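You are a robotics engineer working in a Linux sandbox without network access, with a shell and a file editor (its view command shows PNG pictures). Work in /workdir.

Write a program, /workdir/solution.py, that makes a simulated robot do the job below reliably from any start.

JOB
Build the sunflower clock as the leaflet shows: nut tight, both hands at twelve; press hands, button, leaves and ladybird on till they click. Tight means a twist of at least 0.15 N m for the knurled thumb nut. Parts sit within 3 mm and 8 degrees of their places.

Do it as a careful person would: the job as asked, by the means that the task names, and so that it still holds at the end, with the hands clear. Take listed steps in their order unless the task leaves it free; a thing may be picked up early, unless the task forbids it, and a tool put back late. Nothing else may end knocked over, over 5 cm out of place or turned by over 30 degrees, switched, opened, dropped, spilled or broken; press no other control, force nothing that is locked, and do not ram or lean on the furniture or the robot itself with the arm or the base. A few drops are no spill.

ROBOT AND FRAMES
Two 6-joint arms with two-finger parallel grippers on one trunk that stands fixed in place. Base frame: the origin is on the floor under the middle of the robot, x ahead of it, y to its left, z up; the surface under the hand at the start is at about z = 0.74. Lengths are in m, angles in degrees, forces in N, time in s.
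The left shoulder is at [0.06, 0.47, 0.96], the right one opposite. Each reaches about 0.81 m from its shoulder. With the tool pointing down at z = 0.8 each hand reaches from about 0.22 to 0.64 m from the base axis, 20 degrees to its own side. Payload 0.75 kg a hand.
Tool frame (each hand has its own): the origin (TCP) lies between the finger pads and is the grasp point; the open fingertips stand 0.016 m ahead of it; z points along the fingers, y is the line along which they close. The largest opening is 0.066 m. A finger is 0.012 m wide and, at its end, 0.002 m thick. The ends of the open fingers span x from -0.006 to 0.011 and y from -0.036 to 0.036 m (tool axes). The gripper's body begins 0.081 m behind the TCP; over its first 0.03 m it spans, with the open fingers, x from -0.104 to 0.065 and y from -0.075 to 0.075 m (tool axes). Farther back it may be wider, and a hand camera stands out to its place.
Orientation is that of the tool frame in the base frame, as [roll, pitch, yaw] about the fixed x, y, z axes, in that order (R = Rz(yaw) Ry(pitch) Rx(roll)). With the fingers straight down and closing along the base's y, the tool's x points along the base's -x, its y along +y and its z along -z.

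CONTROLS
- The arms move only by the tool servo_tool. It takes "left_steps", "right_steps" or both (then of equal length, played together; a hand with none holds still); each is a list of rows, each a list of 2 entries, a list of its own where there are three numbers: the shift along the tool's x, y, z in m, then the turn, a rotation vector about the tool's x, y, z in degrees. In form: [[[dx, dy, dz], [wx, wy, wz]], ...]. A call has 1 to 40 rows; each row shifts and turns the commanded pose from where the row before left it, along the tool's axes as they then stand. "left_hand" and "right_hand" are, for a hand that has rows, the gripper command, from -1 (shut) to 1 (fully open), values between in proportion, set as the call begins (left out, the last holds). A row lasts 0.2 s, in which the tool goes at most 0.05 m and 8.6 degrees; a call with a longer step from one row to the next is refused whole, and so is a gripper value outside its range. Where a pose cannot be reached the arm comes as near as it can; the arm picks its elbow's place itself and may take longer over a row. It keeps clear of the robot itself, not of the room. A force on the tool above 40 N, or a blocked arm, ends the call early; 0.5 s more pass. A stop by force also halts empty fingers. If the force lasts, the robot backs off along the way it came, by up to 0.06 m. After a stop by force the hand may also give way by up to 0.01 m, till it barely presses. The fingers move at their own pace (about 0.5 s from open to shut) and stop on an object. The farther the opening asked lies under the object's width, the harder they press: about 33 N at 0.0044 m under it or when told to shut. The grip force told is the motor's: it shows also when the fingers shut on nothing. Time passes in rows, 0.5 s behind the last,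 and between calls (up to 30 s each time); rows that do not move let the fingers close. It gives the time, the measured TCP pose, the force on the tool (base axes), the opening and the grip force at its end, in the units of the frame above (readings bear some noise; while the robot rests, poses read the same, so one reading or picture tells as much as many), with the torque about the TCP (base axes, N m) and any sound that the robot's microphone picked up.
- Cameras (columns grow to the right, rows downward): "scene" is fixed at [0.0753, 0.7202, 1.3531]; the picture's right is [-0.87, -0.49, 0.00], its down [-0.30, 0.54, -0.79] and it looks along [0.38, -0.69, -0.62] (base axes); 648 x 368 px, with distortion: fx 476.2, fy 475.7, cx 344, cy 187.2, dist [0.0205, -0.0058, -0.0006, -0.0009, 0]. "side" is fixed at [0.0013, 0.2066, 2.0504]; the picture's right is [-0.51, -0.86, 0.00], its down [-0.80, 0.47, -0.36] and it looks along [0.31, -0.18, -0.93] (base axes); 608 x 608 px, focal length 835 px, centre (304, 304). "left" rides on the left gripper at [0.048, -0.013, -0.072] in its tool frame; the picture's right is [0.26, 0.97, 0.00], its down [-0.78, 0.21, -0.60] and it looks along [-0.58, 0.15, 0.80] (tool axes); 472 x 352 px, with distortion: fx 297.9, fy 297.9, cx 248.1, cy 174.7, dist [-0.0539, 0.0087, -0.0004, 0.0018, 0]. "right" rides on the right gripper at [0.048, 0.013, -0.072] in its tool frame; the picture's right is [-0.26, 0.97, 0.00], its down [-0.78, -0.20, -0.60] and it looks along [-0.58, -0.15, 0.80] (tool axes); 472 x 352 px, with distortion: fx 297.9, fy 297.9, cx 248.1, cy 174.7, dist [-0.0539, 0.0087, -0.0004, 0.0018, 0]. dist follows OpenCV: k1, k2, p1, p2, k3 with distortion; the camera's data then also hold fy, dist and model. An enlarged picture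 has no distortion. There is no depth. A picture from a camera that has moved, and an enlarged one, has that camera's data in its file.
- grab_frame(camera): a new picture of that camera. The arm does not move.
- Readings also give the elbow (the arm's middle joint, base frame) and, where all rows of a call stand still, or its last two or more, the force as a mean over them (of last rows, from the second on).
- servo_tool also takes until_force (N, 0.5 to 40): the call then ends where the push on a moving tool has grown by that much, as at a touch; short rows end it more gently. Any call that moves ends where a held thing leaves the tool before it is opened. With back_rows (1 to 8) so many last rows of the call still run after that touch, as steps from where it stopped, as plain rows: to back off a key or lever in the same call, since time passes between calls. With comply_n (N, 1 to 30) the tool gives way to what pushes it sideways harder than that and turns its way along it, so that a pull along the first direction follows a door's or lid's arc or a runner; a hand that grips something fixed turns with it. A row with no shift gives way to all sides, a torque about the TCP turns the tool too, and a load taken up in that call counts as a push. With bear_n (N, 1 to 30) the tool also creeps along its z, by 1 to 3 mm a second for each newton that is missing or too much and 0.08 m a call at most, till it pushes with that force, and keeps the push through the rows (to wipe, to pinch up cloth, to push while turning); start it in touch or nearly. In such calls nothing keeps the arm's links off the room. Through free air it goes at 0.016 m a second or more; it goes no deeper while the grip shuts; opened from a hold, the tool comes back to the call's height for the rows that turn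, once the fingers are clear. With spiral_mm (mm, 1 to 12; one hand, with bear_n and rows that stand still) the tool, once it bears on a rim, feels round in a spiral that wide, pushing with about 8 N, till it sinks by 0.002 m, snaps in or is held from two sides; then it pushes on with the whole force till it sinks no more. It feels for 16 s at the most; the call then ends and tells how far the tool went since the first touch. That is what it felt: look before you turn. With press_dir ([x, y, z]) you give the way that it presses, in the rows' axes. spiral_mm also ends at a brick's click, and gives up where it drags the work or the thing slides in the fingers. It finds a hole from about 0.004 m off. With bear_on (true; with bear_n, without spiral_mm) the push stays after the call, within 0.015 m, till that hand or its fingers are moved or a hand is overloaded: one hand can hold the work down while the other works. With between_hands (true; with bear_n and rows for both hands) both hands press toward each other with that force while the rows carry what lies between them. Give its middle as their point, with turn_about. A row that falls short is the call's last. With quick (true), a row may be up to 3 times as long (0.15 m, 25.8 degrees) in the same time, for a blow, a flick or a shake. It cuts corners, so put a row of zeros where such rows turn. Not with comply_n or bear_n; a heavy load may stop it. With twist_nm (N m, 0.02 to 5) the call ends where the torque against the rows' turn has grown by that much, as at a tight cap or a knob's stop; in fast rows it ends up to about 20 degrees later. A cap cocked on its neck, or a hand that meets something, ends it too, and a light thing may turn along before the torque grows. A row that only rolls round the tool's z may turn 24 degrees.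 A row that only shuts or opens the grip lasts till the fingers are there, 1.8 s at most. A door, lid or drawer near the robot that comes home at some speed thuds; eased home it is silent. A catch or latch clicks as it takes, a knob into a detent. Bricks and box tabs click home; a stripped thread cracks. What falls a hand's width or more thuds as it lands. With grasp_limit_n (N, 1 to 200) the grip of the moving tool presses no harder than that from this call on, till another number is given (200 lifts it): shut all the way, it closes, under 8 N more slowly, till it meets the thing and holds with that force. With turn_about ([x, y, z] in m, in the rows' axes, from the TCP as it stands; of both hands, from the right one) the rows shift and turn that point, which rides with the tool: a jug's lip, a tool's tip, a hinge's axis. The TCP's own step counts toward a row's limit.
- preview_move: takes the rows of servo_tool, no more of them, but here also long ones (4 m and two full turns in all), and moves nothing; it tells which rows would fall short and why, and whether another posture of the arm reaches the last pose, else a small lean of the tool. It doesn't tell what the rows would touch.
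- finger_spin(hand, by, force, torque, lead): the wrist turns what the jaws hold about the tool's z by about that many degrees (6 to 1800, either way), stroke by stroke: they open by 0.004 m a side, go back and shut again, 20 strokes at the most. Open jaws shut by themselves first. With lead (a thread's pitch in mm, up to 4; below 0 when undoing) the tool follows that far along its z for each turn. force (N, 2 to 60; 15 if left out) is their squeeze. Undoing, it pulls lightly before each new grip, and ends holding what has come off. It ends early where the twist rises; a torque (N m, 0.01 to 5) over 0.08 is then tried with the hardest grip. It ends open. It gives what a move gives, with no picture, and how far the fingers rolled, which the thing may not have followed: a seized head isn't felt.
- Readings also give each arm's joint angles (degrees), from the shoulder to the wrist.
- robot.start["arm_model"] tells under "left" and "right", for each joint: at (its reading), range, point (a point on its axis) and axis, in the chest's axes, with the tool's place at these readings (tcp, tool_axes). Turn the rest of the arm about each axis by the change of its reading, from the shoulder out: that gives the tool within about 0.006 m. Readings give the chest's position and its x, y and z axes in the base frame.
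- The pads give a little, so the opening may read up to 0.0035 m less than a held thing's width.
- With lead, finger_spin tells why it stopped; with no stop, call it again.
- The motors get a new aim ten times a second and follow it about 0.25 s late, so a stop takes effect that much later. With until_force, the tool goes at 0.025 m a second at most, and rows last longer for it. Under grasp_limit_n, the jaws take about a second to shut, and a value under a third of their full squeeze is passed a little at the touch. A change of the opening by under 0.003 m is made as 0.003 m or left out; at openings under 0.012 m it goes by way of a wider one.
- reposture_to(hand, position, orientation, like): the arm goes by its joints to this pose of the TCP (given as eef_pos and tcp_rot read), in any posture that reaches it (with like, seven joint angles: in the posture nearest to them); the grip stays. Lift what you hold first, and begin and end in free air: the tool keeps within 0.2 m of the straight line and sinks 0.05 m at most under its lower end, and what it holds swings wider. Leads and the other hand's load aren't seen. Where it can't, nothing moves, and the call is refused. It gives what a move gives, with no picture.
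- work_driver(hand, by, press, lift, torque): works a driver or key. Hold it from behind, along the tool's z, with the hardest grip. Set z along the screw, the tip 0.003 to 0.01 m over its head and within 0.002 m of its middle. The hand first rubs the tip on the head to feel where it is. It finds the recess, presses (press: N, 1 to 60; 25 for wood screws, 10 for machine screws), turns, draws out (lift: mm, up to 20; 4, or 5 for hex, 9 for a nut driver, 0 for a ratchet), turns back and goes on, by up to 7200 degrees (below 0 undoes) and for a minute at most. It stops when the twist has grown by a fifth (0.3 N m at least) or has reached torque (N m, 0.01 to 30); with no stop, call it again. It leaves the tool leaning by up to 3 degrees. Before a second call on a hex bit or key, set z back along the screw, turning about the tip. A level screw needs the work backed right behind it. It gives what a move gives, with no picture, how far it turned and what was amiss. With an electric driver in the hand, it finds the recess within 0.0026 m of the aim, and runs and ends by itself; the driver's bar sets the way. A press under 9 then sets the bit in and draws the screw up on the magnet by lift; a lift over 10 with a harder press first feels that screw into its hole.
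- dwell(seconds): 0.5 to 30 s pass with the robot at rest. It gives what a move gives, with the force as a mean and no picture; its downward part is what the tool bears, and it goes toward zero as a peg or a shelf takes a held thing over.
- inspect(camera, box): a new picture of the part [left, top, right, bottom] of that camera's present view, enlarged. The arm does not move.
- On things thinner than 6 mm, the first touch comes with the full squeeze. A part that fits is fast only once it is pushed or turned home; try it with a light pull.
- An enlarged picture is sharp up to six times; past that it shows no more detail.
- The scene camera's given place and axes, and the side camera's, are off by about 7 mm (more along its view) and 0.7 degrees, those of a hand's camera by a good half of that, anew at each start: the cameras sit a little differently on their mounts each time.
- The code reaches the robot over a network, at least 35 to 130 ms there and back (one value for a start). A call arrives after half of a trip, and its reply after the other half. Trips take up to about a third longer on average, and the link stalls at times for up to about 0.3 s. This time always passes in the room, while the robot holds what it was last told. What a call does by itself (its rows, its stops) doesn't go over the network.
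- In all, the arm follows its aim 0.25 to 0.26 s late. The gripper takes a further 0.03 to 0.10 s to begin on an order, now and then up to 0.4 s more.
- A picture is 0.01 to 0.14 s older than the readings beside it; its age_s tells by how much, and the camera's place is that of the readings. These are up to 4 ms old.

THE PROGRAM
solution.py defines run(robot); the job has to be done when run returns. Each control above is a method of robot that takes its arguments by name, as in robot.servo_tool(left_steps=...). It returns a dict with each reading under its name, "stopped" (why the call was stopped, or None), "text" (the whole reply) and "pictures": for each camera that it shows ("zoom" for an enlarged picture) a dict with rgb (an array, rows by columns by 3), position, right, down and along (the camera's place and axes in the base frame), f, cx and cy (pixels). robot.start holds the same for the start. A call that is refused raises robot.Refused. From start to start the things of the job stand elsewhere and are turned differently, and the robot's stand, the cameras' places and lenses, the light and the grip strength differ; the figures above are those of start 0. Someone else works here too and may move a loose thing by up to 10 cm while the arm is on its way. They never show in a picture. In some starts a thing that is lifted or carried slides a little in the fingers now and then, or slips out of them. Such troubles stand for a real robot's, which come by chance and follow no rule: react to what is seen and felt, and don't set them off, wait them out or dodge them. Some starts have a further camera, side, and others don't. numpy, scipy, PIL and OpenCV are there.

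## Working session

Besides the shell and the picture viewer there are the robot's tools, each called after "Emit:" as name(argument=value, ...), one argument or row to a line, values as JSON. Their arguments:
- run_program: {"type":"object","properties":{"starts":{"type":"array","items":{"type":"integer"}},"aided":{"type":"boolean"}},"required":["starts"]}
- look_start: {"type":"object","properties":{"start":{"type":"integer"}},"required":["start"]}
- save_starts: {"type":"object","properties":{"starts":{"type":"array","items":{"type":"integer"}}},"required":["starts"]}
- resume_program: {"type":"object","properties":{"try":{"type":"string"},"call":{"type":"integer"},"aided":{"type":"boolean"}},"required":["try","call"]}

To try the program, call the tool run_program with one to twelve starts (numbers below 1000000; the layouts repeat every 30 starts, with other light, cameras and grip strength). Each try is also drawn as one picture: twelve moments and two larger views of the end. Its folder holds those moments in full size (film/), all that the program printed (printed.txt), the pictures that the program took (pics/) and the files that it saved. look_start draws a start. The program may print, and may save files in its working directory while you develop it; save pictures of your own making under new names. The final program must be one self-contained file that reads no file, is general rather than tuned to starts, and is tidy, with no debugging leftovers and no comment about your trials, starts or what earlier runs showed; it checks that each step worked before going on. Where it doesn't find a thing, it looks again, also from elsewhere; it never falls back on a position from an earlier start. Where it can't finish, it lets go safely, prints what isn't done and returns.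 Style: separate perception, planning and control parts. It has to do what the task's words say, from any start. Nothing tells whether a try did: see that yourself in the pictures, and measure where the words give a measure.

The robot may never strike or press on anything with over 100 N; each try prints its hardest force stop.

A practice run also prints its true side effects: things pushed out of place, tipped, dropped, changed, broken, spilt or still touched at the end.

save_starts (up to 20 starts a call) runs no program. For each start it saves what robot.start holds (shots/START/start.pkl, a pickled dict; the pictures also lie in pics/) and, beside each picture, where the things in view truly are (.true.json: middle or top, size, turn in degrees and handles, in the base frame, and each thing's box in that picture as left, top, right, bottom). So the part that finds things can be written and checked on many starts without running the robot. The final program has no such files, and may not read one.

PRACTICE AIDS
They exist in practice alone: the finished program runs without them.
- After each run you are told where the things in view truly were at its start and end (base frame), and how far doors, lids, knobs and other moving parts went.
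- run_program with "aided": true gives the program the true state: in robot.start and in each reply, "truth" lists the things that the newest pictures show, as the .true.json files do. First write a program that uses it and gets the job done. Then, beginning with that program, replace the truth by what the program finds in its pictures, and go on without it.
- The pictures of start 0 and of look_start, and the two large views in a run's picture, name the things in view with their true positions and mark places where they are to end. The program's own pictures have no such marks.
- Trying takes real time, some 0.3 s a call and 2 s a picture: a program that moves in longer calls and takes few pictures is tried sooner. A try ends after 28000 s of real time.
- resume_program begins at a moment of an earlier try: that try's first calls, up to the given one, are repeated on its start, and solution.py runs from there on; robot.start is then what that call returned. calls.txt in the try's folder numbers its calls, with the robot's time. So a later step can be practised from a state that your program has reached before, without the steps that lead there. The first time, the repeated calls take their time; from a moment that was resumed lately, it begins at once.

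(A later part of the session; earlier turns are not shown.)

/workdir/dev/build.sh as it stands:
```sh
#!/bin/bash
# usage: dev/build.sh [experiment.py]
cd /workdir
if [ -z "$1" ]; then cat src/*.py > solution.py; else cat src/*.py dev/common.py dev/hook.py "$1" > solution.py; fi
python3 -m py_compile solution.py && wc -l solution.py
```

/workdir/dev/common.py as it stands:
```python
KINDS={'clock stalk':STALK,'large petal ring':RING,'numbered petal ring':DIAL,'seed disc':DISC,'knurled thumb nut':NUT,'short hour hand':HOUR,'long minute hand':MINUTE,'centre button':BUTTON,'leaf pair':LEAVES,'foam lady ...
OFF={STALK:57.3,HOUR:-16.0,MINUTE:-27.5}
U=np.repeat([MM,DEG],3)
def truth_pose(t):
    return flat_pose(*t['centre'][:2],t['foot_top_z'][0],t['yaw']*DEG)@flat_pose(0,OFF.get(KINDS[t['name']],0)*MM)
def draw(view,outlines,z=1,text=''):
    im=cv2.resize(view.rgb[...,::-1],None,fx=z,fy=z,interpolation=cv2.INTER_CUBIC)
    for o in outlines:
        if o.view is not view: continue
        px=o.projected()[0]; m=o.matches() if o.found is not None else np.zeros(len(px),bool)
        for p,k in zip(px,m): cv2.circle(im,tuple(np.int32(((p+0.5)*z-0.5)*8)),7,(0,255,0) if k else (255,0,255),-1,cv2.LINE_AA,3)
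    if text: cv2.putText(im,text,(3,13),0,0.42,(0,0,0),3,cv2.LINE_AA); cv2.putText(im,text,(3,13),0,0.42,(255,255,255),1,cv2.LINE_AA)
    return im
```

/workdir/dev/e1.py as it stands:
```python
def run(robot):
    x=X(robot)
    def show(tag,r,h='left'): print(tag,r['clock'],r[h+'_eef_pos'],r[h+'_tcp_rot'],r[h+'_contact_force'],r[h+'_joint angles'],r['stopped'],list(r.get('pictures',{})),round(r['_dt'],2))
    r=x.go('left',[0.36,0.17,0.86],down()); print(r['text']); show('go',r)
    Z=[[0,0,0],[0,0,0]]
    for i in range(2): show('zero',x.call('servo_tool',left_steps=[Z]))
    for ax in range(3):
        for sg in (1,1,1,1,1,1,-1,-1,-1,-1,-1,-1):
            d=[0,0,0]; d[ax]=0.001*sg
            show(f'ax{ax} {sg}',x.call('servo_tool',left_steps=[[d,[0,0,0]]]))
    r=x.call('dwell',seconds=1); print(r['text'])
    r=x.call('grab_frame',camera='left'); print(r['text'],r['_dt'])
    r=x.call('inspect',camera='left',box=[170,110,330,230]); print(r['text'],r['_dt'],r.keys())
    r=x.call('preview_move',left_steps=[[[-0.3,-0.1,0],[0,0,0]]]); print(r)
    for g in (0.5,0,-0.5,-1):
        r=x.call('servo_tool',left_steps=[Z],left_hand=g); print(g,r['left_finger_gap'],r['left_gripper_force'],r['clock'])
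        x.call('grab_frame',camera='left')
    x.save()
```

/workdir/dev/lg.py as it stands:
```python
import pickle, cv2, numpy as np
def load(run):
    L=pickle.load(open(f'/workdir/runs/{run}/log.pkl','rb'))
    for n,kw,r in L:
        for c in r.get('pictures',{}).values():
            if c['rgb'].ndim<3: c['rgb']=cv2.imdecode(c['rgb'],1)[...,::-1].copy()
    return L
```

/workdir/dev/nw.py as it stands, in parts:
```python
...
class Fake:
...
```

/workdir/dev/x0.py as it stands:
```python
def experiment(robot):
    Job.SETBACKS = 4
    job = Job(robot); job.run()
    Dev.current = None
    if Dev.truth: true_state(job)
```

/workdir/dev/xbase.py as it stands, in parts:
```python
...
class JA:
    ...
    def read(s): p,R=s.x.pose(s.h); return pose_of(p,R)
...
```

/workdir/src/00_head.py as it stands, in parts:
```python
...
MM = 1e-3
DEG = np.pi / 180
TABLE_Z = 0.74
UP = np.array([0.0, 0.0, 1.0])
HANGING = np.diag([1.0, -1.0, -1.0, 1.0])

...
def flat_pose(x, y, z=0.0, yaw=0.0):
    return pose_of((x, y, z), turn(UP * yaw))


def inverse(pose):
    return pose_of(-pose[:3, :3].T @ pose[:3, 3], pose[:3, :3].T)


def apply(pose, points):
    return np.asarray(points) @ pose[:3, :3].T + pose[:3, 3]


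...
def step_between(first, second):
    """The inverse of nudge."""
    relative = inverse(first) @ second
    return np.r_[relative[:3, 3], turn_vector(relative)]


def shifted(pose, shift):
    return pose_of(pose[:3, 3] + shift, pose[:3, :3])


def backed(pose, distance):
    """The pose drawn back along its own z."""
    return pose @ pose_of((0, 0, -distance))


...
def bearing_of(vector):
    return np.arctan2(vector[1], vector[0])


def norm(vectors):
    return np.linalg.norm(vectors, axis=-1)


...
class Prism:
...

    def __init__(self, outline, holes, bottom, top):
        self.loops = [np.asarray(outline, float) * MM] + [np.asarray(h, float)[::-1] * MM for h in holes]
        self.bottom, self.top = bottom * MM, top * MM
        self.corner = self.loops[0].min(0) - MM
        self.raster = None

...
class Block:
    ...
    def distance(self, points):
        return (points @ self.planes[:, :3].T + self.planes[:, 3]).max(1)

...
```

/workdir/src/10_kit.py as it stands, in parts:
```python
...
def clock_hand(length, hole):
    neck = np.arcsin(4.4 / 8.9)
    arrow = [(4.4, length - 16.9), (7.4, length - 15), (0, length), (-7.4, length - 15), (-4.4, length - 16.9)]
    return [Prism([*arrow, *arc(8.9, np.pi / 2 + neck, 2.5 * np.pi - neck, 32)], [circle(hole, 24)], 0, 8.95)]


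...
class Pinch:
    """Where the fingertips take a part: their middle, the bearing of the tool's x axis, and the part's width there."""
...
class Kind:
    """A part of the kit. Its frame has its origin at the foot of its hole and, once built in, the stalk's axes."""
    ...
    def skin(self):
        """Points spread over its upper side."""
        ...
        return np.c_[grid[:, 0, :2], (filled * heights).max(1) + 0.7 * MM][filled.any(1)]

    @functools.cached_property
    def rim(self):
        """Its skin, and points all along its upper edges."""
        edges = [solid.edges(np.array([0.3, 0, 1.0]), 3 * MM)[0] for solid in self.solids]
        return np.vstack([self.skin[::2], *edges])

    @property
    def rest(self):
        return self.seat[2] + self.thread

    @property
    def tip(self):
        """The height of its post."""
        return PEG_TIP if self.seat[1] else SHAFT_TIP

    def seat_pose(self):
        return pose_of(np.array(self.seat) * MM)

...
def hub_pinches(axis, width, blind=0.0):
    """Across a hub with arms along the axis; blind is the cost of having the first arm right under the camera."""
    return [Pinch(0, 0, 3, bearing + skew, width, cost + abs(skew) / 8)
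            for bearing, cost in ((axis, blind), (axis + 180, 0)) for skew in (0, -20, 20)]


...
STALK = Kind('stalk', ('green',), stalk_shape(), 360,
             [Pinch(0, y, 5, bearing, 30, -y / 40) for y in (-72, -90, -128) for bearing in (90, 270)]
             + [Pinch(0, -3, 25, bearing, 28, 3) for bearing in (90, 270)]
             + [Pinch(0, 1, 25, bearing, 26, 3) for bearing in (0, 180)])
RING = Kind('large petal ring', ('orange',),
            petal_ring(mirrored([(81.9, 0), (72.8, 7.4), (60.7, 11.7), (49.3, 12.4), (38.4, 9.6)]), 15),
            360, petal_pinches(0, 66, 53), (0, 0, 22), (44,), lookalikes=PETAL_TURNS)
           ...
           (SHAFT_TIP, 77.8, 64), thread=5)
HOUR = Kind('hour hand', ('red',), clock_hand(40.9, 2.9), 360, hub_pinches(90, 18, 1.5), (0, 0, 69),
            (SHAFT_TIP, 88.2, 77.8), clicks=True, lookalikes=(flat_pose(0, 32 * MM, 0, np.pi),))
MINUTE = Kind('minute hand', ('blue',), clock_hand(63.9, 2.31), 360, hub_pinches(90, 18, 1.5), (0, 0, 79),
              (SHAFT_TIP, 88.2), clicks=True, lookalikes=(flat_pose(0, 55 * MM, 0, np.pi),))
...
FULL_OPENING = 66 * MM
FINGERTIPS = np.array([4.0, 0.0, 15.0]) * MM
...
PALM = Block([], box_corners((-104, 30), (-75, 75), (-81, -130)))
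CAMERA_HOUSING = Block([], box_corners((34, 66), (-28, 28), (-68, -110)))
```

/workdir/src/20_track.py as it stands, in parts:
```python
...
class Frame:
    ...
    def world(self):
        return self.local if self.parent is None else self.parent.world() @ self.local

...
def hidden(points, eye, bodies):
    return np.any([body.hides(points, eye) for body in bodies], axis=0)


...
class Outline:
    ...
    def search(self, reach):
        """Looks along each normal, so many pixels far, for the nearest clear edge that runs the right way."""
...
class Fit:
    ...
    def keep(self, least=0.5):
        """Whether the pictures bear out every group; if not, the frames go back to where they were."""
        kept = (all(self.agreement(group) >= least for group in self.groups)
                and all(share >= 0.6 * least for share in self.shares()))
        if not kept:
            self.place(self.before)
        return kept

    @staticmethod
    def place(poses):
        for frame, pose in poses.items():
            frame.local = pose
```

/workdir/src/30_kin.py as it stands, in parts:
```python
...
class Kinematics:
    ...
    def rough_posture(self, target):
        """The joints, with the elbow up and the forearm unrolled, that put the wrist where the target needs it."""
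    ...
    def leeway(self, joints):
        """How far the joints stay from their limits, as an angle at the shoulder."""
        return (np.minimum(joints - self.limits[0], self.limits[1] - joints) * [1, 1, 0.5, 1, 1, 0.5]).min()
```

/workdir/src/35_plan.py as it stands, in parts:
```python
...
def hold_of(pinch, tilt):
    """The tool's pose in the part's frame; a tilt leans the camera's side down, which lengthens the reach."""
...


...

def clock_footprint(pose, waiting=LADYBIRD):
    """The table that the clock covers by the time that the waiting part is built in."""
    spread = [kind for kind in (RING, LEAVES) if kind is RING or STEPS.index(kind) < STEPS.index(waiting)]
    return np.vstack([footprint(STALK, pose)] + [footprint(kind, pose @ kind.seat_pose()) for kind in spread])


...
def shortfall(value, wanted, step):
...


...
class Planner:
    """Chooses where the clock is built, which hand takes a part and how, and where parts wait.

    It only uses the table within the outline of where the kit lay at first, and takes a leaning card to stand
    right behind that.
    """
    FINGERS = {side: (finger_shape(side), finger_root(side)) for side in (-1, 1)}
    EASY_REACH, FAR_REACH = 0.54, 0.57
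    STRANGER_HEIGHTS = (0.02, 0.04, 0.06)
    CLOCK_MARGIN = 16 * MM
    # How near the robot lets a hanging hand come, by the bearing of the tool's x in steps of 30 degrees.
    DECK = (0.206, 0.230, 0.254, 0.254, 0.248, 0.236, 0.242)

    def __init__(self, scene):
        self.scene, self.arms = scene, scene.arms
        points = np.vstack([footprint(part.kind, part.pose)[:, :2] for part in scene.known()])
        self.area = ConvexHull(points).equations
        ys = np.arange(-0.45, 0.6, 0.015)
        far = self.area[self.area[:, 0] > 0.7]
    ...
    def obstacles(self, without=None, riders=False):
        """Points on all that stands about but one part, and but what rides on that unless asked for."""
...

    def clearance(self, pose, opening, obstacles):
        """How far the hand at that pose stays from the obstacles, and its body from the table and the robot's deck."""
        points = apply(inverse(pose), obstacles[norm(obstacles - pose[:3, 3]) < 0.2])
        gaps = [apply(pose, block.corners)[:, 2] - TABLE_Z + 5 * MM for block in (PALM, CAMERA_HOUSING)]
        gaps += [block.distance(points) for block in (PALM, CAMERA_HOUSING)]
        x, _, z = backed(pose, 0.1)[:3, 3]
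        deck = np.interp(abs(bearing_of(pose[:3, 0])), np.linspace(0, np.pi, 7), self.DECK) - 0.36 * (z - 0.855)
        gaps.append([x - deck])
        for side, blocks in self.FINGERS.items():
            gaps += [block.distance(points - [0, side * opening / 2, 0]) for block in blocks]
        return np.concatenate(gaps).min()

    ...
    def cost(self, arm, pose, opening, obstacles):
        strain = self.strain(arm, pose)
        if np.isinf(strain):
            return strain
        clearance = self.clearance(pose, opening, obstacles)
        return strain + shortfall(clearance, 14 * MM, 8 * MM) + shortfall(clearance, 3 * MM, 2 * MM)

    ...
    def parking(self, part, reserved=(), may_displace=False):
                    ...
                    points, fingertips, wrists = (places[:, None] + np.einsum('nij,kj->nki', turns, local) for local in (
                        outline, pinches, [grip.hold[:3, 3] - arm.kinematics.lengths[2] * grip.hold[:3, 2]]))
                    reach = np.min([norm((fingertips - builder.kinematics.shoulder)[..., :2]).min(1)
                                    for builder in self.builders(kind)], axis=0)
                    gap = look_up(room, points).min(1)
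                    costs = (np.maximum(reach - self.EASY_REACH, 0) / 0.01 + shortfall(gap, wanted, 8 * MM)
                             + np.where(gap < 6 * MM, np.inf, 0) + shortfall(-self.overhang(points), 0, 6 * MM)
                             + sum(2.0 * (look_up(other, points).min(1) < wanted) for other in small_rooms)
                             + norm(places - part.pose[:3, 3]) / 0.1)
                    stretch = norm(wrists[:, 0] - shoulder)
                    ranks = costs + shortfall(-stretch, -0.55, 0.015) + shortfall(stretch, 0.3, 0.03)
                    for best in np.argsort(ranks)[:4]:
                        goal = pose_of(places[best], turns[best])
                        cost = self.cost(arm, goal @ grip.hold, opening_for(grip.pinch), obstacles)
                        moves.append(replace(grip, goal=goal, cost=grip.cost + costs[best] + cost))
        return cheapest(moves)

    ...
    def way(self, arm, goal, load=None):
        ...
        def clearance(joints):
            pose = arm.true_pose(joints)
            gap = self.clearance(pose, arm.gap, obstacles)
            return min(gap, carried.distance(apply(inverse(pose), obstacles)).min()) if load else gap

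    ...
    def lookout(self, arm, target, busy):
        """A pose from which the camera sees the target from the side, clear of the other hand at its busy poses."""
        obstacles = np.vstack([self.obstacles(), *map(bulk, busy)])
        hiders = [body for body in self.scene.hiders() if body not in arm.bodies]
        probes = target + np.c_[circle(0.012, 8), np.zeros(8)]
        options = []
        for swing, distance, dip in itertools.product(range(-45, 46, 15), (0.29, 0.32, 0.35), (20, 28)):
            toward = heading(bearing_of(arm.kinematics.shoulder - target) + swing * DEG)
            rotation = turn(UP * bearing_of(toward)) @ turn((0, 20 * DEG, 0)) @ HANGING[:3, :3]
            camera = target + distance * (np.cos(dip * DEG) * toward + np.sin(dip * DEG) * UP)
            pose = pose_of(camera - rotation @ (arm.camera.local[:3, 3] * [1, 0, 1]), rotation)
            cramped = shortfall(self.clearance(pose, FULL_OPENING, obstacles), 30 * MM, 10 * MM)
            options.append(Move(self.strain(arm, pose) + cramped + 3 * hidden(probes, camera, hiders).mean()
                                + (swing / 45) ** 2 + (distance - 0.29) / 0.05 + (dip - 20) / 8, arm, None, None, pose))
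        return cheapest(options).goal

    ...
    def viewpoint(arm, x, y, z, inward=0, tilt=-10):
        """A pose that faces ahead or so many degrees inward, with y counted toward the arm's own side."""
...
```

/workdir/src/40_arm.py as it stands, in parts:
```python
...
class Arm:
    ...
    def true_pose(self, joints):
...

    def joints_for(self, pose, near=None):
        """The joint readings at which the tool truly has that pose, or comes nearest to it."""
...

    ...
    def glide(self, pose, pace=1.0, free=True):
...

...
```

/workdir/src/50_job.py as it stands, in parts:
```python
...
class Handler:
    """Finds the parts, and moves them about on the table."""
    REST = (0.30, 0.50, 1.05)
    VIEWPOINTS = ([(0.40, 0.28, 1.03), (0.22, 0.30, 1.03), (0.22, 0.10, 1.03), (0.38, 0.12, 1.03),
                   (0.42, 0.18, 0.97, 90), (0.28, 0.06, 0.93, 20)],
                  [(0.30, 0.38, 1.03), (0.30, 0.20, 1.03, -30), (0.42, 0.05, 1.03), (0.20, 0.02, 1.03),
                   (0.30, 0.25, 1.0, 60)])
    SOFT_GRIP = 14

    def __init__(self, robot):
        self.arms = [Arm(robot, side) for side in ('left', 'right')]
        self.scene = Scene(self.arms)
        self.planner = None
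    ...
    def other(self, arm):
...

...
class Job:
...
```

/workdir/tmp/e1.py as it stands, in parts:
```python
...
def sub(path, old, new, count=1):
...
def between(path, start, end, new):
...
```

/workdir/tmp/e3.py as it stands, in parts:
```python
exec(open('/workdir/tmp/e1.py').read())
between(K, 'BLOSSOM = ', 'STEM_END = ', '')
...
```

```bash
cd /workdir; cat > tmp/g7.py <<'EOF'
exec(open('/workdir/dev/nw.py').read())
job=Job(Fake(2)); arm=job.handler.arms[0]
pts=np.vstack([apply(RING.seat_pose(),RING.skin[::4]),STALK.skin[STALK.skin[:,1]<-0.085]])
res=[]
for x,y,z,inw,tilt in itertools.product(np.arange(0.2,0.5,0.03),np.arange(-0.03,0.25,0.04),(1.03,1.08),(0,20,40,60),(-10,0,10)):
    P=Planner.viewpoint(arm,x,y,z,inw,tilt); j=arm.joints_for(P)
    if norm(step_between(arm.true_pose(j),P)/U)>1: continue
    arm.tool.local=P; cam=arm.camera.world(); sh=[]
    for dx,dy,yaw in itertools.product((-0.04,0.04),(-0.05,0.05),(13,167)):
        w=apply(flat_pose(0.33+dx,dy,TABLE_Z,yaw*DEG),pts); l=apply(inverse(cam),w); px=arm.centre+arm.focal*l[:,:2]/l[:,2:]
        ok=((px>0)&(px<arm.picture_size)).all(1)&~hidden(w,cam[:3,3],arm.bodies); sh.append(ok.mean())
    res.append((round(np.mean(sh),2),round(min(sh),2),round(x,2),round(y,2),z,inw,tilt,round(arm.kinematics.leeway(j)/DEG)))
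for r in sorted(res)[::-1][:12]: print(*r)
print()
for r in sorted([r for r in res if r[4]==1.03 and r[6]==-10 and r[2]>0.25])[::-1][:6]: print(*r)
EOF
python3 tmp/g7.py
```

```text
1.0 1.0 0.23 0.13 1.08 60 -10 21
1.0 1.0 0.23 0.09 1.08 60 -10 21
1.0 1.0 0.2 0.25 1.08 60 -10 21
1.0 1.0 0.2 0.25 1.03 60 -10 21
1.0 1.0 0.2 0.21 1.08 60 0 33
1.0 1.0 0.2 0.21 1.08 60 -10 21
1.0 1.0 0.2 0.17 1.08 60 10 33
1.0 1.0 0.2 0.17 1.08 60 0 33
1.0 1.0 0.2 0.13 1.08 60 0 33
1.0 1.0 0.2 0.05 1.08 40 0 33
1.0 0.99 0.23 0.21 1.08 60 -10 21
1.0 0.99 0.23 0.17 1.08 60 -10 21

0.99 0.96 0.26 0.09 1.03 60 -10 21
0.98 0.92 0.26 0.13 1.03 60 -10 21
0.96 0.87 0.26 0.17 1.03 60 -10 21
0.95 0.83 0.26 0.21 1.03 60 -10 21
0.95 0.81 0.29 0.09 1.03 60 -10 21
0.92 0.78 0.26 0.25 1.03 60 -10 21
```

```bash
cd /workdir; cat > tmp/e4.py <<'EOF'
exec(open('/workdir/tmp/e1.py').read())
sub(J, "(0.42, 0.18, 0.97, 90), (0.28, 0.06, 0.93, 20)],", "(0.42, 0.18, 0.97, 90), (0.28, 0.06, 0.93, 20), (0.24, 0.20, 1.03, 60)],")
EOF
python3 tmp/e4.py; dev/build.sh dev/x0.py; cat dev/sum.sh; timeout 500 python3 tmp/p1.py 3 9 22 2>&1 | tail -12 | cut -c1-420
```

```text
2417 solution.py
#!/bin/bash
# usage: sum.sh run...
for r in "$@"; do echo "== $r"; grep -E '>> step|!!|found|truth|Traceback|Error' /workdir/runs/$r/log.txt | grep -v 'truth stalk' | sed 's/  */ /g; s/ offsets.*//' | cut -c1-${W:-150}; done
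3 [0.32 0.  ] 103 thum:r0/1 butt:r0/1 stal:l0/2 seed:l25/2 leav:l25/7 4s
9 [0.32 0.  ] 103 hour:l15/3 butt:r0/1 stal:l0/2 [minu 5] lady:l25/3 3s
22 [0.32 0.  ] 103 thum:r0/1 lady:l0/1 stal:l0/2 hour:r25/381 hour:r25/5 [hour 5] butt:l15/1 leav:l40/40 [leav 4] 6s
```

```bash
cd /workdir; cat tmp/p1.py; python3 - <<'EOF'
exec(open('/workdir/dev/nw.py').read())
import json,glob
for n in range(30):
    f=glob.glob(f'/workdir/shots/{n}/pics/*scene*.true.json')
    if not f: continue
    T=json.load(open(f[0])); T=T['things'] if isinstance(T,dict) else T
    near=[(t['name'][:6],round(truth_pose(t)[0,3]*1e3),round(truth_pose(t)[1,3]*1e3)) for t in T if t['name'] in KINDS and truth_pose(t)[0,3]<0.255]
    if near: print(n,near)
EOF
```

```text
exec(open('/workdir/dev/nw.py').read())
import time
COL=dict(zip(KIT,[(0,140,0),(0,120,255),(0,220,220),(30,60,110),(150,150,150),(0,0,255),(255,0,0),(0,160,200),(100,220,100),(80,0,180)]))
ims=[]
for s in map(int,sys.argv[1:]) if sys.argv[1:] else range(30):
    t0=time.time(); job=Job(Fake(s)); h=job.handler; sc=h.scene; T=layout(s)
    for n,t in T.items():
        if n in KINDS: p=sc.parts[KINDS[n]]; p.frame.local=truth_pose(t); p.certainty=1
    sc.strangers=np.vstack([np.zeros((0,2))]+[circle(t['size'][0]/2,16)+t['centre'][:2] for n,t in T.items() if n not in KINDS and n!='leaflet'])
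    pl=h.planner=Planner(sc); log=[]
    im=np.full((240,380,3),255,np.uint8)
    def px(p): p=np.atleast_2d(p); return np.int32(np.c_[(0.6-p[:,1])*380,(0.76-p[:,0])*380])
    def show(p,fill):
        for so in p.solids:
            l=so.loops[0] if isinstance(so,Prism) else circle(so.profile[0,0])+so.centre[:2]
            q=[px(apply(p.pose,np.c_[l,0*l[:,0]]))]
            cv2.fillPoly(im,q,COL[p.kind]) if fill else cv2.polylines(im,q,True,COL[p.kind])
    for p in sc.parts.values(): show(p,False)
    def shift(p,m):
        require(m,'no move '+p.kind.name)
        t=np.arccos(-m.hold[2,2])/DEG; log.append(f'{p.kind.name.split()[0][:4]}:{m.arm.side[0]}{t:.0f}/{m.cost:.0f}'); cv2.line(im,tuple(px(p.pose[:3,3])[0]),tuple(px(m.goal[:3,3])[0]),(0,0,0)); p.frame.local=m.goal
    h.shift=shift
    def fit(f):
        p,m=f.part,f.move; show(p,True)
        if m.cost>4: log.append(f'[{p.kind.name[:4]} {m.cost:.0f}]')
        p.frame.local=m.goal; p.frame.attach(sc.stalk.frame); p.frame.anchor=p.frame.local
    Fitting.run=fit
    def tight(t):
        c=pl.cost(t.holder,sc.stalk.pose@hold_of(STEM_END,42),opening_for(STEM_END),pl.obstacles(sc.stalk))
        if c>2: log.append(f'[hold {c:.0f}]')
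    Tightening.run=tight
    try:
        while job.undone(): job.step(job.undone()[0])
    except Setback as e: log.append('!! '+str(e))
    show(sc.stalk,True); cv2.putText(im,str(s),(4,16),0,0.5,(0,0,0)); cv2.rectangle(im,(0,0),(379,239),(0,0,0)); ims.append(im)
    print(s,pl.site[:2,3],round(yaw_of(pl.site)/DEG-90)%360,' '.join(log),f'{time.time()-t0:.0f}s',flush=True)
montage(ims,5,'tmp/a.png')
0 [('centre', 248, -61)]
1 [('centre', 246, 167)]
3 [('leaf p', 238, 227)]
5 [('knurle', 251, -77)]
9 [('long m', 250, -120)]
10 [('short ', 252, -103)]
12 [('long m', 252, -78), ('centre', 231, 179)]
14 [('centre', 234, -13)]
15 [('leaf p', 254, 289)]
16 [('long m', 248, -124)]
18 [('short ', 239, -126)]
22 [('short ', 202, -175), ('leaf p', 231, 246)]
23 [('seed d', 245, 52)]
```

```bash
cd /workdir; cat > dev/x2.py <<'EOF'
def experiment(robot):
    job = Job(robot); arm = job.handler.arms[1]; other = job.handler.arms[0]
    other.glide(Planner.viewpoint(other, *Handler.REST))
    rng = np.random.default_rng(1); out = []
    for n in range(420):
        y, b, t = rng.uniform(-0.33, 0.0), rng.uniform(-180, 180), rng.choice([0, 15, 25, 35, 45]); z = TABLE_Z + rng.choice([0, 0, 0.05])
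        hold = hold_of(Pinch(0, 0, 3, b, 18), t)
        poses = [flat_pose(x, y, z) @ hold for x in np.arange(0.33, 0.129, -0.008)]
        js = [arm.joints_for(p) for p in poses[::5]]
        if max(norm(step_between(arm.true_pose(j), p) / U) for j, p in zip(js, poses[::5])) > 1: continue
        way = [arm.kinematics.pose(j) for j in np.linspace(arm.command, arm.joints_for(shifted(poses[0], 0.1 * UP)), 9)[1:]] + poses
        rows, pose = [], arm.kinematics.pose(arm.command)
        for p in way:
            s = step_between(pose, p); rows.append([s[:3].tolist(), np.degrees(s[3:]).tolist()]); pose = p
        r = robot.robot.preview_move(right_steps=rows)
        out.append((y, b, t, z, poses, r['text']))
    pickle.dump(out, open('deck.pkl', 'wb'))
EOF
dev/build.sh dev/x2.py
```

```text
2429 solution.py
```

Emit:
run_program(
  starts=[22],
  aided=true,
)

```text
start 22: the program ran to its end; ended at 29 s after 342 calls; force stops 0; side effects: none; picture: runs/027_start22/film.png
truly, at the start (base frame, m): clock stalk middle [0.418, 0.078, 0.787], turned -15.0 degrees; large petal ring middle [0.376, 0.309, 0.745], turned -169.0 degrees; numbered petal ring middle [0.422, -0.157, 0.745], turned -178.0 degrees; seed disc middle [0.573, 0.315, 0.746], turned 120.0 degrees; knurled thumb nut middle [0.279, -0.055, 0.745], turned 174.0 degrees; short hour hand middle [0.2, -0.159, 0.745], turned 7.0 degrees; long minute hand middle [0.296, -0.221, 0.745], turned -169.0 degrees; centre button middle [0.521, 0.083, 0.747], turned -73.0 degrees; leaf pair middle [0.231, 0.246, 0.746], turned -80.0 degrees; foam ladybird middle [0.299, 0.137, 0.749], turned -146.0 degrees; leaflet middle [0.665, 0.007, 0.873], turned -91.0 degrees
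truly, at the end (base frame, m): clock stalk middle [0.418, 0.078, 0.787], turned -15.0 degrees; large petal ring middle [0.376, 0.309, 0.745], turned -169.0 degrees; numbered petal ring middle [0.422, -0.157, 0.745], turned -178.0 degrees; seed disc middle [0.573, 0.315, 0.746], turned 120.0 degrees; knurled thumb nut middle [0.279, -0.055, 0.745], turned 174.0 degrees; short hour hand middle [0.2, -0.159, 0.745], turned 7.0 degrees; long minute hand middle [0.296, -0.221, 0.745], turned -169.0 degrees; centre button middle [0.521, 0.083, 0.747], turned -73.0 degrees; leaf pair middle [0.231, 0.246, 0.746], turned -80.0 degrees; foam ladybird middle [0.299, 0.137, 0.749], turned -146.0 degrees; onion dome middle [0.282, 0.505, 0.77], turned -90.0 degrees; flower urn middle [0.237, 0.585, 0.776], turned -90.0 degrees; spire middle [0.232, 0.435, 0.758], turned -90.0 degrees; pavilion roof middle [0.432, 0.495, 0.763], turned -86.0 degrees; pavilion floor middle [0.377, 0.72, 0.754], turned -90.0 degrees; leaflet middle [0.665, 0.007, 0.873], turned -91.0 degrees
calls 1 real 108 cpu 7
```

```bash
cd /workdir; python3 - <<'EOF'
import pickle,re,collections
D=pickle.load(open('runs/027_start22/deck.pkl','rb'))
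print(len(D))
for d in D[:4]: print(d[:4],d[5][:420])
print(collections.Counter(re.sub(r'[-\d.]+','#',d[5])[:150] for d in D).most_common(8))
EOF
```

```text
341
(-0.16109886384891528, 162.16693067733672, np.int64(0), np.float64(0.74)) right hand would fall short: row 22, 23, 24, 25, 26, 27, 28, 29, 30, 31, 32, 33, 34 (row 22: the arm would meet the robot's body; short by 0.003 m and 0.0 degrees; no clear posture reaches the last pose from here)
(-0.01694568244470951, -67.74067727622524, np.int64(45), np.float64(0.74)) right hand would fall short: row 22, 23, 24, 25, 26, 27, 28, 29, 30, 31, 32, 33, 34 (row 22: the arm would meet the robot's body; short by 0.005 m and 0.0 degrees; no clear posture reaches the last pose from here)
(-0.05685814403925421, -32.688310907101936, np.int64(35), np.float64(0.74)) right hand would fall short: row 26, 27, 28, 29, 30, 31, 32, 33, 34 (row 26: the arm would meet the robot's body; short by 0.009 m and 0.0 degrees; no clear posture reaches the last pose from here)
(-0.32090549262978746, 91.26471912293039, np.int64(45), np.float64(0.74)) right hand would fall short: row 19, 20, 21, 22, 23, 24, 25, 26, 27, 28, 29, 30, 31, 32, 33, 34 (row 19: the arm would meet the robot's body; short by 0.006 m and 0.0 degrees; no clear posture reaches the last pose from here)
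[("right hand would fall short: row #, #, #, #, #, #, #, #, #, #, #, #, #, #, #, # (row #: the arm would meet the robot's body; short by # m and # degree", 48), ("right hand would fall short: row #, #, #, #, #, #, #, #, #, #, #, #, # (row #: the arm would meet the robot's body; short by # m and # degrees; no cle", 36), ("right hand would fall short: row #, #, #, #, #, #, #, #, #, # (row #: the arm would meet the robot's body; short by # m and # degrees; no clear postur", 29), ("right hand would fall short: row #, #, #, #, #, #, #, #, #, #, #, #, #, #, #, #, # (row #: the arm would meet the robot's body; short by # m and # deg", 25), ("right hand would fall short: row #, #, #, #, #, #, #, #, #, #, #, #, #, #, # (row #: the arm would meet the robot's body; short by # m and # degrees; ", 25), ("right hand would fall short: row #, #, #, #, #, #, #, #, #, #, # (row #: the arm would meet the robot's body; short by # m and # degrees; no clear pos", 25), ("right hand would fall short: row #, #, #, #, #, #, #, #, # (row #: the arm would meet the robot's body; short by # m and # degrees; no clear posture r", 24), ("right hand would fall short: row #, #, #, #, #, #, #, #, #, #, #, #, #, # (row #: the arm would meet the robot's body; short by # m and # degrees; no ", 24)]
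```

```bash
cd /workdir; cat > tmp/d1.py <<'EOF'
exec(open('/workdir/dev/nw.py').read())
import re
D=pickle.load(open('runs/027_start22/deck.pkl','rb')); L=[]
for y,b,t,z,poses,text in D:
    m=re.search(r'\(row (\d+): the arm would meet the robot.s body; short by ([\d.]+) m',text)
    if not m or int(m[1])<10: continue
    P=shifted(poses[int(m[1])-9],[float(m[2]),0,0]); L.append((y,b,t,z,P))
print(len(L))
def old(P):
    x,_,z=backed(P,0.1)[:3,3]
    return x-(np.interp(abs(bearing_of(P[:3,0])),np.linspace(0,np.pi,7),Planner.DECK)-0.36*(z-0.855))
for t in (0,15,25,35,45):
    e=np.array([old(l[4]) for l in L if l[2]==t])/MM; print(t,len(e),e.mean().round(1),e.std().round(1),e.min().round(),e.max().round())
print('tilt0 low',[(round(l[1]),round(l[0]*1e3),round(l[4][0,3]*1e3)) for l in sorted(L,key=lambda l:l[1]) if l[2]==0 and l[3]<0.75])
print('tilt0 high',[(round(l[1]),round(l[0]*1e3),round(l[4][0,3]*1e3)) for l in sorted(L,key=lambda l:l[1]) if l[2]==0 and l[3]>0.75])
PS=np.array([l[4] for l in L])
def gap(v,PS):
    X0,Z0=v[:2]; pts=v[2:].reshape(-1,3); pts=np.vstack([pts,pts*[1,-1,1]])
    w=np.einsum('nij,kj->nki',PS[:,:3,:3],pts)+PS[:,None,:3,3]*1e3
    a,b=w[...,0]-X0,w[...,2]-Z0
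    return np.where((a>0)&(b>0),np.hypot(a,b),np.maximum(a,b)).min(1)
best=None; rng=np.random.default_rng(0)
for k in range(12):
    v=np.r_[150,880,-104,40,-90,-20,75,-90,60,25,-90,30,60,-120,0,40,-170]+rng.normal(size=17)*10
    r=least_squares(lambda v:np.r_[gap(v,PS)-15,(v[0]-150)/30],v,loss='soft_l1',f_scale=3)
    if best is None or r.cost<best.cost: best=r
print(best.x.round(),best.fun.std(),np.percentile(best.fun,[0,5,95,100]))
pickle.dump(L,open('tmp/deckL.pkl','wb'))
EOF
python3 tmp/d1.py
```

```text
336
0 79 2.1 4.8 -21.0 11.0
15 59 0.2 13.1 -34.0 27.0
25 73 5.7 15.0 -20.0 40.0
35 63 4.0 20.8 -27.0 54.0
45 62 6.3 25.8 -23.0 65.0
tilt0 low [(-159, -209, 241), (-155, -315, 239), (-141, -316, 238), (-134, -100, 242), (-126, -12, 247), (-116, -56, 252), (-115, -186, 251), (-104, -104, 255), (-103, -144, 254), (-100, -288, 255), (-99, -16, 255), (-92, -1, 254), (-92, -265, 254), (-89, -209, 254), (-80, -188, 256), (-71, -6, 256), (-50, -291, 247), (-46, -287, 244), (-31, -259, 232), (-30, -213, 231), (-27, -284, 229), (-21, -279, 225), (-19, -170, 223), (-7, -317, 211), (-1, -151, 207), (-1, -201, 207), (-1, -124, 206), (1, -204, 207), (42, -122, 242), (45, -151, 243), (54, -17, 249), (82, -130, 255), (104, -221, 256), (108, -178, 254), (108, -174, 255), (109, -118, 254), (109, -13, 254), (111, -186, 254), (130, -48, 245), (131, -207, 245), (132, -98, 243), (133, -144, 243), (139, -57, 240), (146, -36, 234), (149, -44, 232), (152, -172, 231), (153, -62, 231), (161, -117, 234), (162, -161, 233), (174, -285, 239)]
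tilt0 high [(-173, -21, 201), (-161, -55, 212), (-152, -164, 219), (-148, -307, 222), (-132, -317, 230), (-123, -142, 233), (-95, -59, 235), (-86, -263, 235), (-80, -117, 235), (-74, -250, 236), (-62, -208, 235), (-59, -59, 235), (-51, -82, 232), (-24, -63, 217), (-10, -170, 206), (-6, -252, 203), (-5, -237, 202), (8, -221, 203), (12, -84, 207), (48, -44, 231), (99, -9, 236), (112, -18, 236), (115, -281, 235), (139, -3, 227), (141, -66, 226), (145, -21, 223), (149, -266, 219), (163, -57, 211), (167, -94, 208)]
[ 181.  856.    3.   39.  -15.  -11.   56.  -63.   43.    0.  -77.    5.   58.  -93.    9.   20. -166.] 2.9083771939572407 [-12.78  -4.18   4.57   8.45]
```

```bash
cd /workdir; sed -i 's/    rng = np.random.default_rng(1)/    arm.set_gap(0.034); rng = np.random.default_rng(1)/' dev/x2.py; dev/build.sh dev/x2.py
```

```text
2429 solution.py
```

Emit:
run_program(
  starts=[22],
  aided=true,
)

```text
start 22: the program ran to its end; ended at 30 s after 343 calls; force stops 0; side effects: none; picture: runs/028_start22/film.png
truly, at the start (base frame, m): clock stalk middle [0.418, 0.078, 0.787], turned -15.0 degrees; large petal ring middle [0.376, 0.309, 0.745], turned -169.0 degrees; numbered petal ring middle [0.422, -0.157, 0.745], turned -178.0 degrees; seed disc middle [0.573, 0.315, 0.746], turned 120.0 degrees; knurled thumb nut middle [0.279, -0.055, 0.745], turned 174.0 degrees; short hour hand middle [0.2, -0.159, 0.745], turned 7.0 degrees; long minute hand middle [0.296, -0.221, 0.745], turned -169.0 degrees; centre button middle [0.521, 0.083, 0.747], turned -73.0 degrees; leaf pair middle [0.231, 0.246, 0.746], turned -80.0 degrees; foam ladybird middle [0.299, 0.137, 0.749], turned -146.0 degrees; leaflet middle [0.665, 0.007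, 0.873], turned -91.0 degrees
truly, at the end (base frame, m): clock stalk middle [0.418, 0.078, 0.787], turned -15.0 degrees; large petal ring middle [0.376, 0.309, 0.745], turned -169.0 degrees; numbered petal ring middle [0.422, -0.157, 0.745], turned -178.0 degrees; seed disc middle [0.573, 0.315, 0.746], turned 120.0 degrees; knurled thumb nut middle [0.279, -0.055, 0.745], turned 174.0 degrees; short hour hand middle [0.2, -0.159, 0.745], turned 7.0 degrees; long minute hand middle [0.296, -0.221, 0.745], turned -169.0 degrees; centre button middle [0.521, 0.083, 0.747], turned -73.0 degrees; leaf pair middle [0.231, 0.246, 0.746], turned -80.0 degrees; foam ladybird middle [0.299, 0.137, 0.749], turned -146.0 degrees; onion dome middle [0.282, 0.505, 0.77], turned -90.0 degrees; flower urn middle [0.237, 0.585, 0.776], turned -90.0 degrees; spire middle [0.232, 0.435, 0.758], turned -90.0 degrees; pavilion roof middle [0.432, 0.495, 0.763], turned -86.0 degrees; pavilion floor middle [0.377, 0.72, 0.754], turned -90.0 degrees; leaflet middle [0.665, 0.007, 0.873], turned -91.0 degrees
calls 2 real 102 cpu 7
```

```bash
cd /workdir; cat > tmp/d2.py <<'EOF'
exec(open('/workdir/dev/nw.py').read())
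import re
def load(run):
    L={}
    for y,b,t,z,poses,text in pickle.load(open(f'runs/{run}/deck.pkl','rb')):
        m=re.search(r'\(row (\d+): the arm would meet the robot.s body; short by ([\d.]+) m',text)
        if m and int(m[1])>9: L[(y,b,t,z)]=shifted(poses[int(m[1])-9],[float(m[2]),0,0])
    return L
A,B=load('027_start22'),load('028_start22')
d=np.array([(B[k]-A[k])[0,3]/MM for k in A if k in B]); print(len(d),np.percentile(d,[0,5,25,50,75,95,100]).round(1))
PS=np.array(list(B.values()))
def gap(v,PS):
    X0,Z0=v[:2]; pts=v[2:].reshape(-1,3); pts=np.vstack([pts,pts*[1,-1,1]])
    w=np.einsum('nij,kj->nki',PS[:,:3,:3],pts)+PS[:,None,:3,3]*1e3
    return norm(np.maximum(np.stack([w[...,0]-X0,w[...,2]-Z0],-1),0)).min(1)
rng=np.random.default_rng(0)
for K in (3,4,5):
    best=None
    for k in range(14):
        v=np.r_[170,850,np.array([[0,30,-15],[-10,56,-70],[45,0,-77],[5,30,-150],[5,58,-93]])[:K].ravel(),20]; v=v+rng.normal(size=len(v))*8
        r=least_squares(lambda v:np.r_[gap(v[:-1],PS)-v[-1],(v[-1]-20)/3],v,loss='soft_l1',f_scale=3)
        if best is None or r.cost<best.cost: best=r
    print(best.x.round(),best.fun.std().round(1),np.percentile(best.fun,[0,5,95,100]))
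for t in (0,25,45): print(t,[(round(k[1]),round(apply(P,FINGERTIPS)[0]*1e3)) for k,P in sorted(B.items(),key=lambda i:abs(i[0][1])) if k[2]==t and k[3]<0.75][::2])
EOF
python3 tmp/d2.py
```

```text
336 [-17. -16.  -7.  -1.   0.   0.   0.]
[215. 965.  -1.  19. -18.   1.  53. -83.  46.   8. -93.   0.] 0.4 [-6.67 -0.   -0.   -0.  ]
[ 214.  836.    6.   23.  -26.  -26.   83.  -71.   40.    8.  -60.   28.   50. -136.    0.] 0.4 [-6.67 -0.   -0.    0.  ]
[ 204.  866.  -35.  -13.   20.   -9.   50.  -56.   38.    3.  -89.   11.   21. -160.   -4.   59.  -89.    0.] 0.4 [-6.67 -0.   -0.    0.  ]
0 [(-1, 210), (-1, 211), (-7, 214), (-21, 226), (-30, 234), (42, 245), (-46, 247), (54, 251), (-80, 257), (-89, 254), (-92, 254), (-100, 254), (-104, 254), (108, 253), (109, 253), (111, 253), (-116, 250), (130, 242), (132, 240), (-134, 239), (-141, 235), (149, 227), (153, 225), (-159, 237), (162, 229)]
25 [(0, 184), (-7, 186), (-8, 187), (15, 191), (18, 191), (-20, 192), (-22, 192), (-28, 199), (37, 208), (-38, 212), (-41, 213), (-60, 234), (-69, 242), (-86, 252), (-90, 254), (-98, 260), (-107, 265), (-116, 270), (-123, 271), (-134, 270), (139, 269), (150, 264), (-150, 270), (153, 261), (-157, 274), (164, 269), (-172, 277)]
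45 [(1, 175), (10, 179), (16, 179), (27, 186), (-46, 200), (-67, 230), (-81, 245), (91, 255), (91, 256), (-97, 263), (103, 271), (-110, 279), (118, 285), (121, 287), (137, 294), (145, 299), (-163, 307), (-177, 313)]
```

```bash
cd /workdir; cat > tmp/d3.py <<'EOF'
exec(open('/workdir/tmp/d2.py').read().split("d=np.array")[0])
PS=np.array([*A.values(),*B.values()]); OP=np.r_[[33]*len(A),[17]*len(B)]
def gap(v,PS):
    X0,Z0=v[:2]; pts=np.tile(v[2:].reshape(-1,3),(len(PS),1,1)); pts[:,0,1]+=OP; pts=np.concatenate([pts,pts*[1,-1,1]],1)
    w=np.einsum('nij,nkj->nki',PS[:,:3,:3],pts)+PS[:,None,:3,3]*1e3
    a,b=w[...,0]-X0,w[...,2]-Z0
    return np.where((a>0)&(b>0),np.hypot(a,b),np.maximum(a,b)).min(1)
rng=np.random.default_rng(0)
for K in (4,5,6):
  for M in (15,):
    best=None
    for k in range(16):
        v=np.r_[181,856,np.array([[3,6,-15],[-10,56,-63],[43,0,-77],[9,20,-166],[5,58,-93],[0,10,5]])[:K].ravel()]; v=v+rng.normal(size=len(v))*6
        r=least_squares(lambda v:gap(v,PS)-M,v,loss='soft_l1',f_scale=3)
        if best is None or r.cost<best.cost: best=r
    print(best.x.round(),best.fun.std().round(1),np.percentile(best.fun,[0,5,95,100]))
EOF
python3 tmp/d3.py
```

```text
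[ 195.  836.    2.    2.  -41.   -0.   48.  -85.   32.   -1.  -72.   16.   88. -144.] 3.0 [-10.77  -4.66   5.17  12.11]
[ 186.  849.    2.    4.  -26.   -4.   54.  -72.   34.    6.  -87.   15.   24. -162.    3.   54.  -92.] 2.9 [-12.29  -4.26   5.91  10.97]
[ 186.  849.    1.    5.  -28.   -4.   55.  -72.   34.    6.  -88.   16.   19. -164.    3.   54.  -92.    4.   17.  -19.] 2.9 [-12.35  -4.35   5.72  11.44]
```

```bash
cd /workdir; cat > tmp/e5.py <<'EOF'
exec(open('/workdir/tmp/e1.py').read())
between(P, "    # How near the robot lets", "\n    def __init__", "")
between(P, "    def clearance(self, pose, opening, obstacles):", "    @staticmethod\n    def strain", '''    def clearance(self, arm, pose, opening, obstacles):
        """How far the hand at that pose stays from the obstacles, and its body from the table and the robot's deck."""
        points = apply(inverse(pose), obstacles[norm(obstacles - pose[:3, 3]) < 0.2])
        gaps = [apply(pose, block.corners)[:, 2] - TABLE_Z + 5 * MM for block in (PALM, CAMERA_HOUSING)]
        gaps += [block.distance(points) for block in (PALM, CAMERA_HOUSING)]
        for side, blocks in self.FINGERS.items():
            gaps += [block.distance(points - [0, side * opening / 2, 0]) for block in blocks]
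        return min(np.concatenate(gaps).min(), deck_gap(arm.as_read(pose), opening))

''')
sub(P, '''def clock_footprint(''', '''def deck_gap(pose, opening):
    """How much nearer the robot would let a hand come to its deck, whose edge runs along y."""
    half = np.array([(2, opening / 2 / MM + 4, -26), (-4, 54, -72), (3, 54, -92), (34, 6, -87), (15, 24, -162)]) * MM
    beyond = apply(pose, np.vstack([half, half * [1, -1, 1]]))[:, ::2] - DECK_EDGE
    return (norm(np.maximum(beyond, 0)) + np.minimum(beyond.max(1), 0)).min() - 15 * MM


def clock_footprint(''')
sub(H, "TABLE_Z = 0.74\n", "TABLE_Z = 0.74\nDECK_EDGE = (0.186, 0.849)\n")
sub(P, "clearance = self.clearance(pose, opening, obstacles)", "clearance = self.clearance(arm, pose, opening, obstacles)")
sub(P, "gap = self.clearance(pose, arm.gap, obstacles)", "gap = self.clearance(arm, pose, arm.gap, obstacles)")
sub(P, "shortfall(self.clearance(pose, FULL_OPENING, obstacles)", "shortfall(self.clearance(arm, pose, FULL_OPENING, obstacles)")
sub(A, '''    @property
    def pose(self):
        return self.tool.local
''', '''    def as_read(self, pose):
        """About how the tool's pose reads when it truly is that one."""
        joints = self.kinematics.rough_posture(pose)
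        return self.kinematics.pose(joints - self.bias) @ inverse(self.kinematics.pose(joints)) @ pose

    @property
    def pose(self):
        return self.tool.local
''')
sub(K, '''HOUR = Kind('hour hand', ('red',), clock_hand(40.9, 2.9), 360, hub_pinches(90, 18, 1.5), (0, 0, 69),
''', '''HOUR = Kind('hour hand', ('red',), clock_hand(40.9, 2.9), 360,
            hub_pinches(90, 18, 1.5) + [Pinch(0, 16, 3, bearing, 50, 15) for bearing in (0, 180)], (0, 0, 69),
''')
EOF
python3 tmp/e5.py; dev/build.sh dev/x0.py; (timeout 560 python3 tmp/p1.py $(seq 0 14) > tmp/p1a.txt 2>&1 &  timeout 560 python3 tmp/p1.py $(seq 15 29) > tmp/p1b.txt 2>&1; wait); cat tmp/p1a.txt tmp/p1b.txt | cut -c1-200
```

```text
2426 solution.py
0 [0.31 0.  ] 103 thum:r0/1 butt:r0/1 stal:l0/2 3s
1 [0.32 0.  ] 103 thum:r0/1 stal:l0/2 2s
2 [0.35 0.  ] 103 stal:l0/2 seed:l25/3 thum:l40/6 2s
3 [0.32 0.  ] 103 thum:r0/1 butt:r0/1 stal:l0/2 seed:l25/2 leav:l33/8 4s
4 [0.32 0.  ] 103 seed:r0/1 stal:r15/3 2s
5 [0.33 0.  ] 103 lady:l0/1 stal:l0/2 seed:r25/2 3s
6 [0.34 0.  ] 98 seed:l0/0 lady:l0/2 stal:l15/3 [thum 6] butt:r33/3 3s
7 [0.35 0.  ] 103 hour:r15/2 stal:l0/2 seed:l33/4 [thum 4] 2s
8 [0.32 0.  ] 103 thum:r0/1 hour:r0/1 stal:l0/2 seed:l15/1 butt:l52/9 lady:l33/4 4s
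9 [0.32 0.  ] 103 hour:l25/3 butt:r0/1 stal:l0/2 [minu 6] lady:l25/3 3s
10 [0.32 0.  ] 103 seed:l0/1 butt:r0/1 stal:l0/2 lady:l25/2 3s
11 [ 0.31 -0.01] 103 butt:r0/1 lady:l0/1 stal:l0/2 2s
12 [0.32 0.01] 103 thum:l0/1 stal:l0/2 minu:l15/6 3s
13 [0.35 0.  ] 103 thum:l0/2 hour:r0/2 butt:r0/3 stal:l0/2 numb:r15/4 numb:r15/4 numb:r15/4 [numb 11] seed:l33/3 9s
14 [0.34 0.  ] 103 hour:r0/1 stal:l0/2 lady:l25/2 3s
15 [0.32 0.  ] 103 thum:r0/1 stal:l0/2 [leav 5] 2s
16 [0.3  0.02] 98 thum:r0/1 hour:r0/2 stal:l0/2 3s
17 [0.32 0.  ] 103 thum:l0/2 hour:r0/1 stal:l0/2 3s
18 [0.3  0.01] 98 stal:l0/2 seed:l15/1 butt:l46/6 2s
19 [0.33 0.  ] 103 seed:l0/1 butt:r0/1 stal:l15/2 2s
20 [0.34 0.  ] 103 seed:l0/1 stal:l0/2 butt:l33/4 lady:l25/2 2s
21 [0.32 0.  ] 103 leav:l0/1 stal:l0/2 thum:l40/6 [hold 2] [leav 6] 4s
22 [0.32 0.  ] 103 thum:r0/1 lady:l0/1 stal:l0/2 hour:r25/17 hour:r15/16 hour:r15/16 hour:r15/16 [hour 33] butt:l15/1 leav:l46/28 leav:l40/15 [leav 4] 9s
23 [0.3  0.01] 98 seed:l0/2 minu:l0/2 stal:l0/2 [hour 6] 3s
24 [0.35 0.  ] 103 thum:r0/0 stal:l0/2 [numb 5] butt:r15/1 lady:l40/5 2s
25 [0.34 0.  ] 98 leav:l0/0 stal:l15/3 seed:r46/10 butt:r15/1 [lady 6] 4s
26 [0.35 0.  ] 103 butt:r0/0 leav:l0/0 stal:l15/5 [numb 4] lady:r15/13 lady:l25/3 4s
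27 [0.34 0.  ] 103 hour:r0/1 lady:l0/2 stal:l0/3 thum:l33/4 3s
28 [0.35 0.  ] 103 thum:r0/2 butt:l0/1 stal:l25/6 2s
29 [0.35 0.  ] 103 seed:l0/2 hour:r0/0 lady:l0/2 stal:l0/2 [thum 4] 3s
```

```bash
cd /workdir; cat > tmp/e6.py <<'EOF'
exec(open('/workdir/tmp/e1.py').read())
sub(P, "+ norm(places - part.pose[:3, 3]) / 0.1)", "+ shortfall(places[:, 0], 0.285, 0.015) + norm(places - part.pose[:3, 3]) / 0.1)")
EOF
python3 tmp/e6.py; dev/build.sh dev/x0.py; sed 's/^    def tight(t):/    _mount=Planner.mounting\n    def mount(pl,p):\n        m=_mount(pl,p)\n        if m and m.cost>4: print("   ",p.kind.name,p.pose[:2,3],round(yaw_of(p.pose)\/DEG),m.arm.side,m.pinch.bearing,"%.1f"%m.cost,"tilt %.0f"%(np.arccos(-m.hold[2,2])\/DEG),*["strain %.1f clr %.0f deck %.0f"%(pl.strain(m.arm,q@m.hold),pl.clearance(m.arm,q@m.hold,opening_for(m.pinch),pl.obstacles(p))\/MM,deck_gap(q@m.hold,opening_for(m.pinch))\/MM) for q in (p.pose,m.goal)])\n        return m\n    Planner.mounting=mount\n    def tight(t):/' tmp/p1.py > tmp/p2.py; python3 tmp/p2.py 13 22 26 | uniq | cut -c1-200
```

```text
2426 solution.py
    numbered petal ring [ 0.57 -0.1 ] 7 right 165 11.3 tilt 0 strain 6.2 clr 6 deck 281 strain 1.9 clr 2 deck 200
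13 [0.35 0.  ] 103 thum:l0/2 hour:r0/2 butt:r0/3 stal:l0/2 numb:r15/4 numb:r15/4 numb:r15/4 [numb 11] seed:l33/3 9sTraceback (most recent call last):
  File "/workdir/tmp/p2.py", line 39, in <module>
    while job.undone(): job.step(job.undone()[0])
                        ~~~~~~~~^^^^^^^^^^^^^^^^^
  File "/workdir/src/50_job.py", line 446, in step
    self.build_in(part)
    ~~~~~~~~~~~~~^^^^^^
  File "/workdir/src/50_job.py", line 426, in build_in
    move = handler.planner.mounting(part)
  File "/workdir/tmp/p2.py", line 30, in mount
    m=_mount(pl,p)
  File "/workdir/tmp/p2.py", line 30, in mount
    m=_mount(pl,p)
  File "/workdir/tmp/p2.py", line 30, in mount
    m=_mount(pl,p)
  [Previous line repeated 994 more times]
RecursionError: maximum recursion depth exceeded
```

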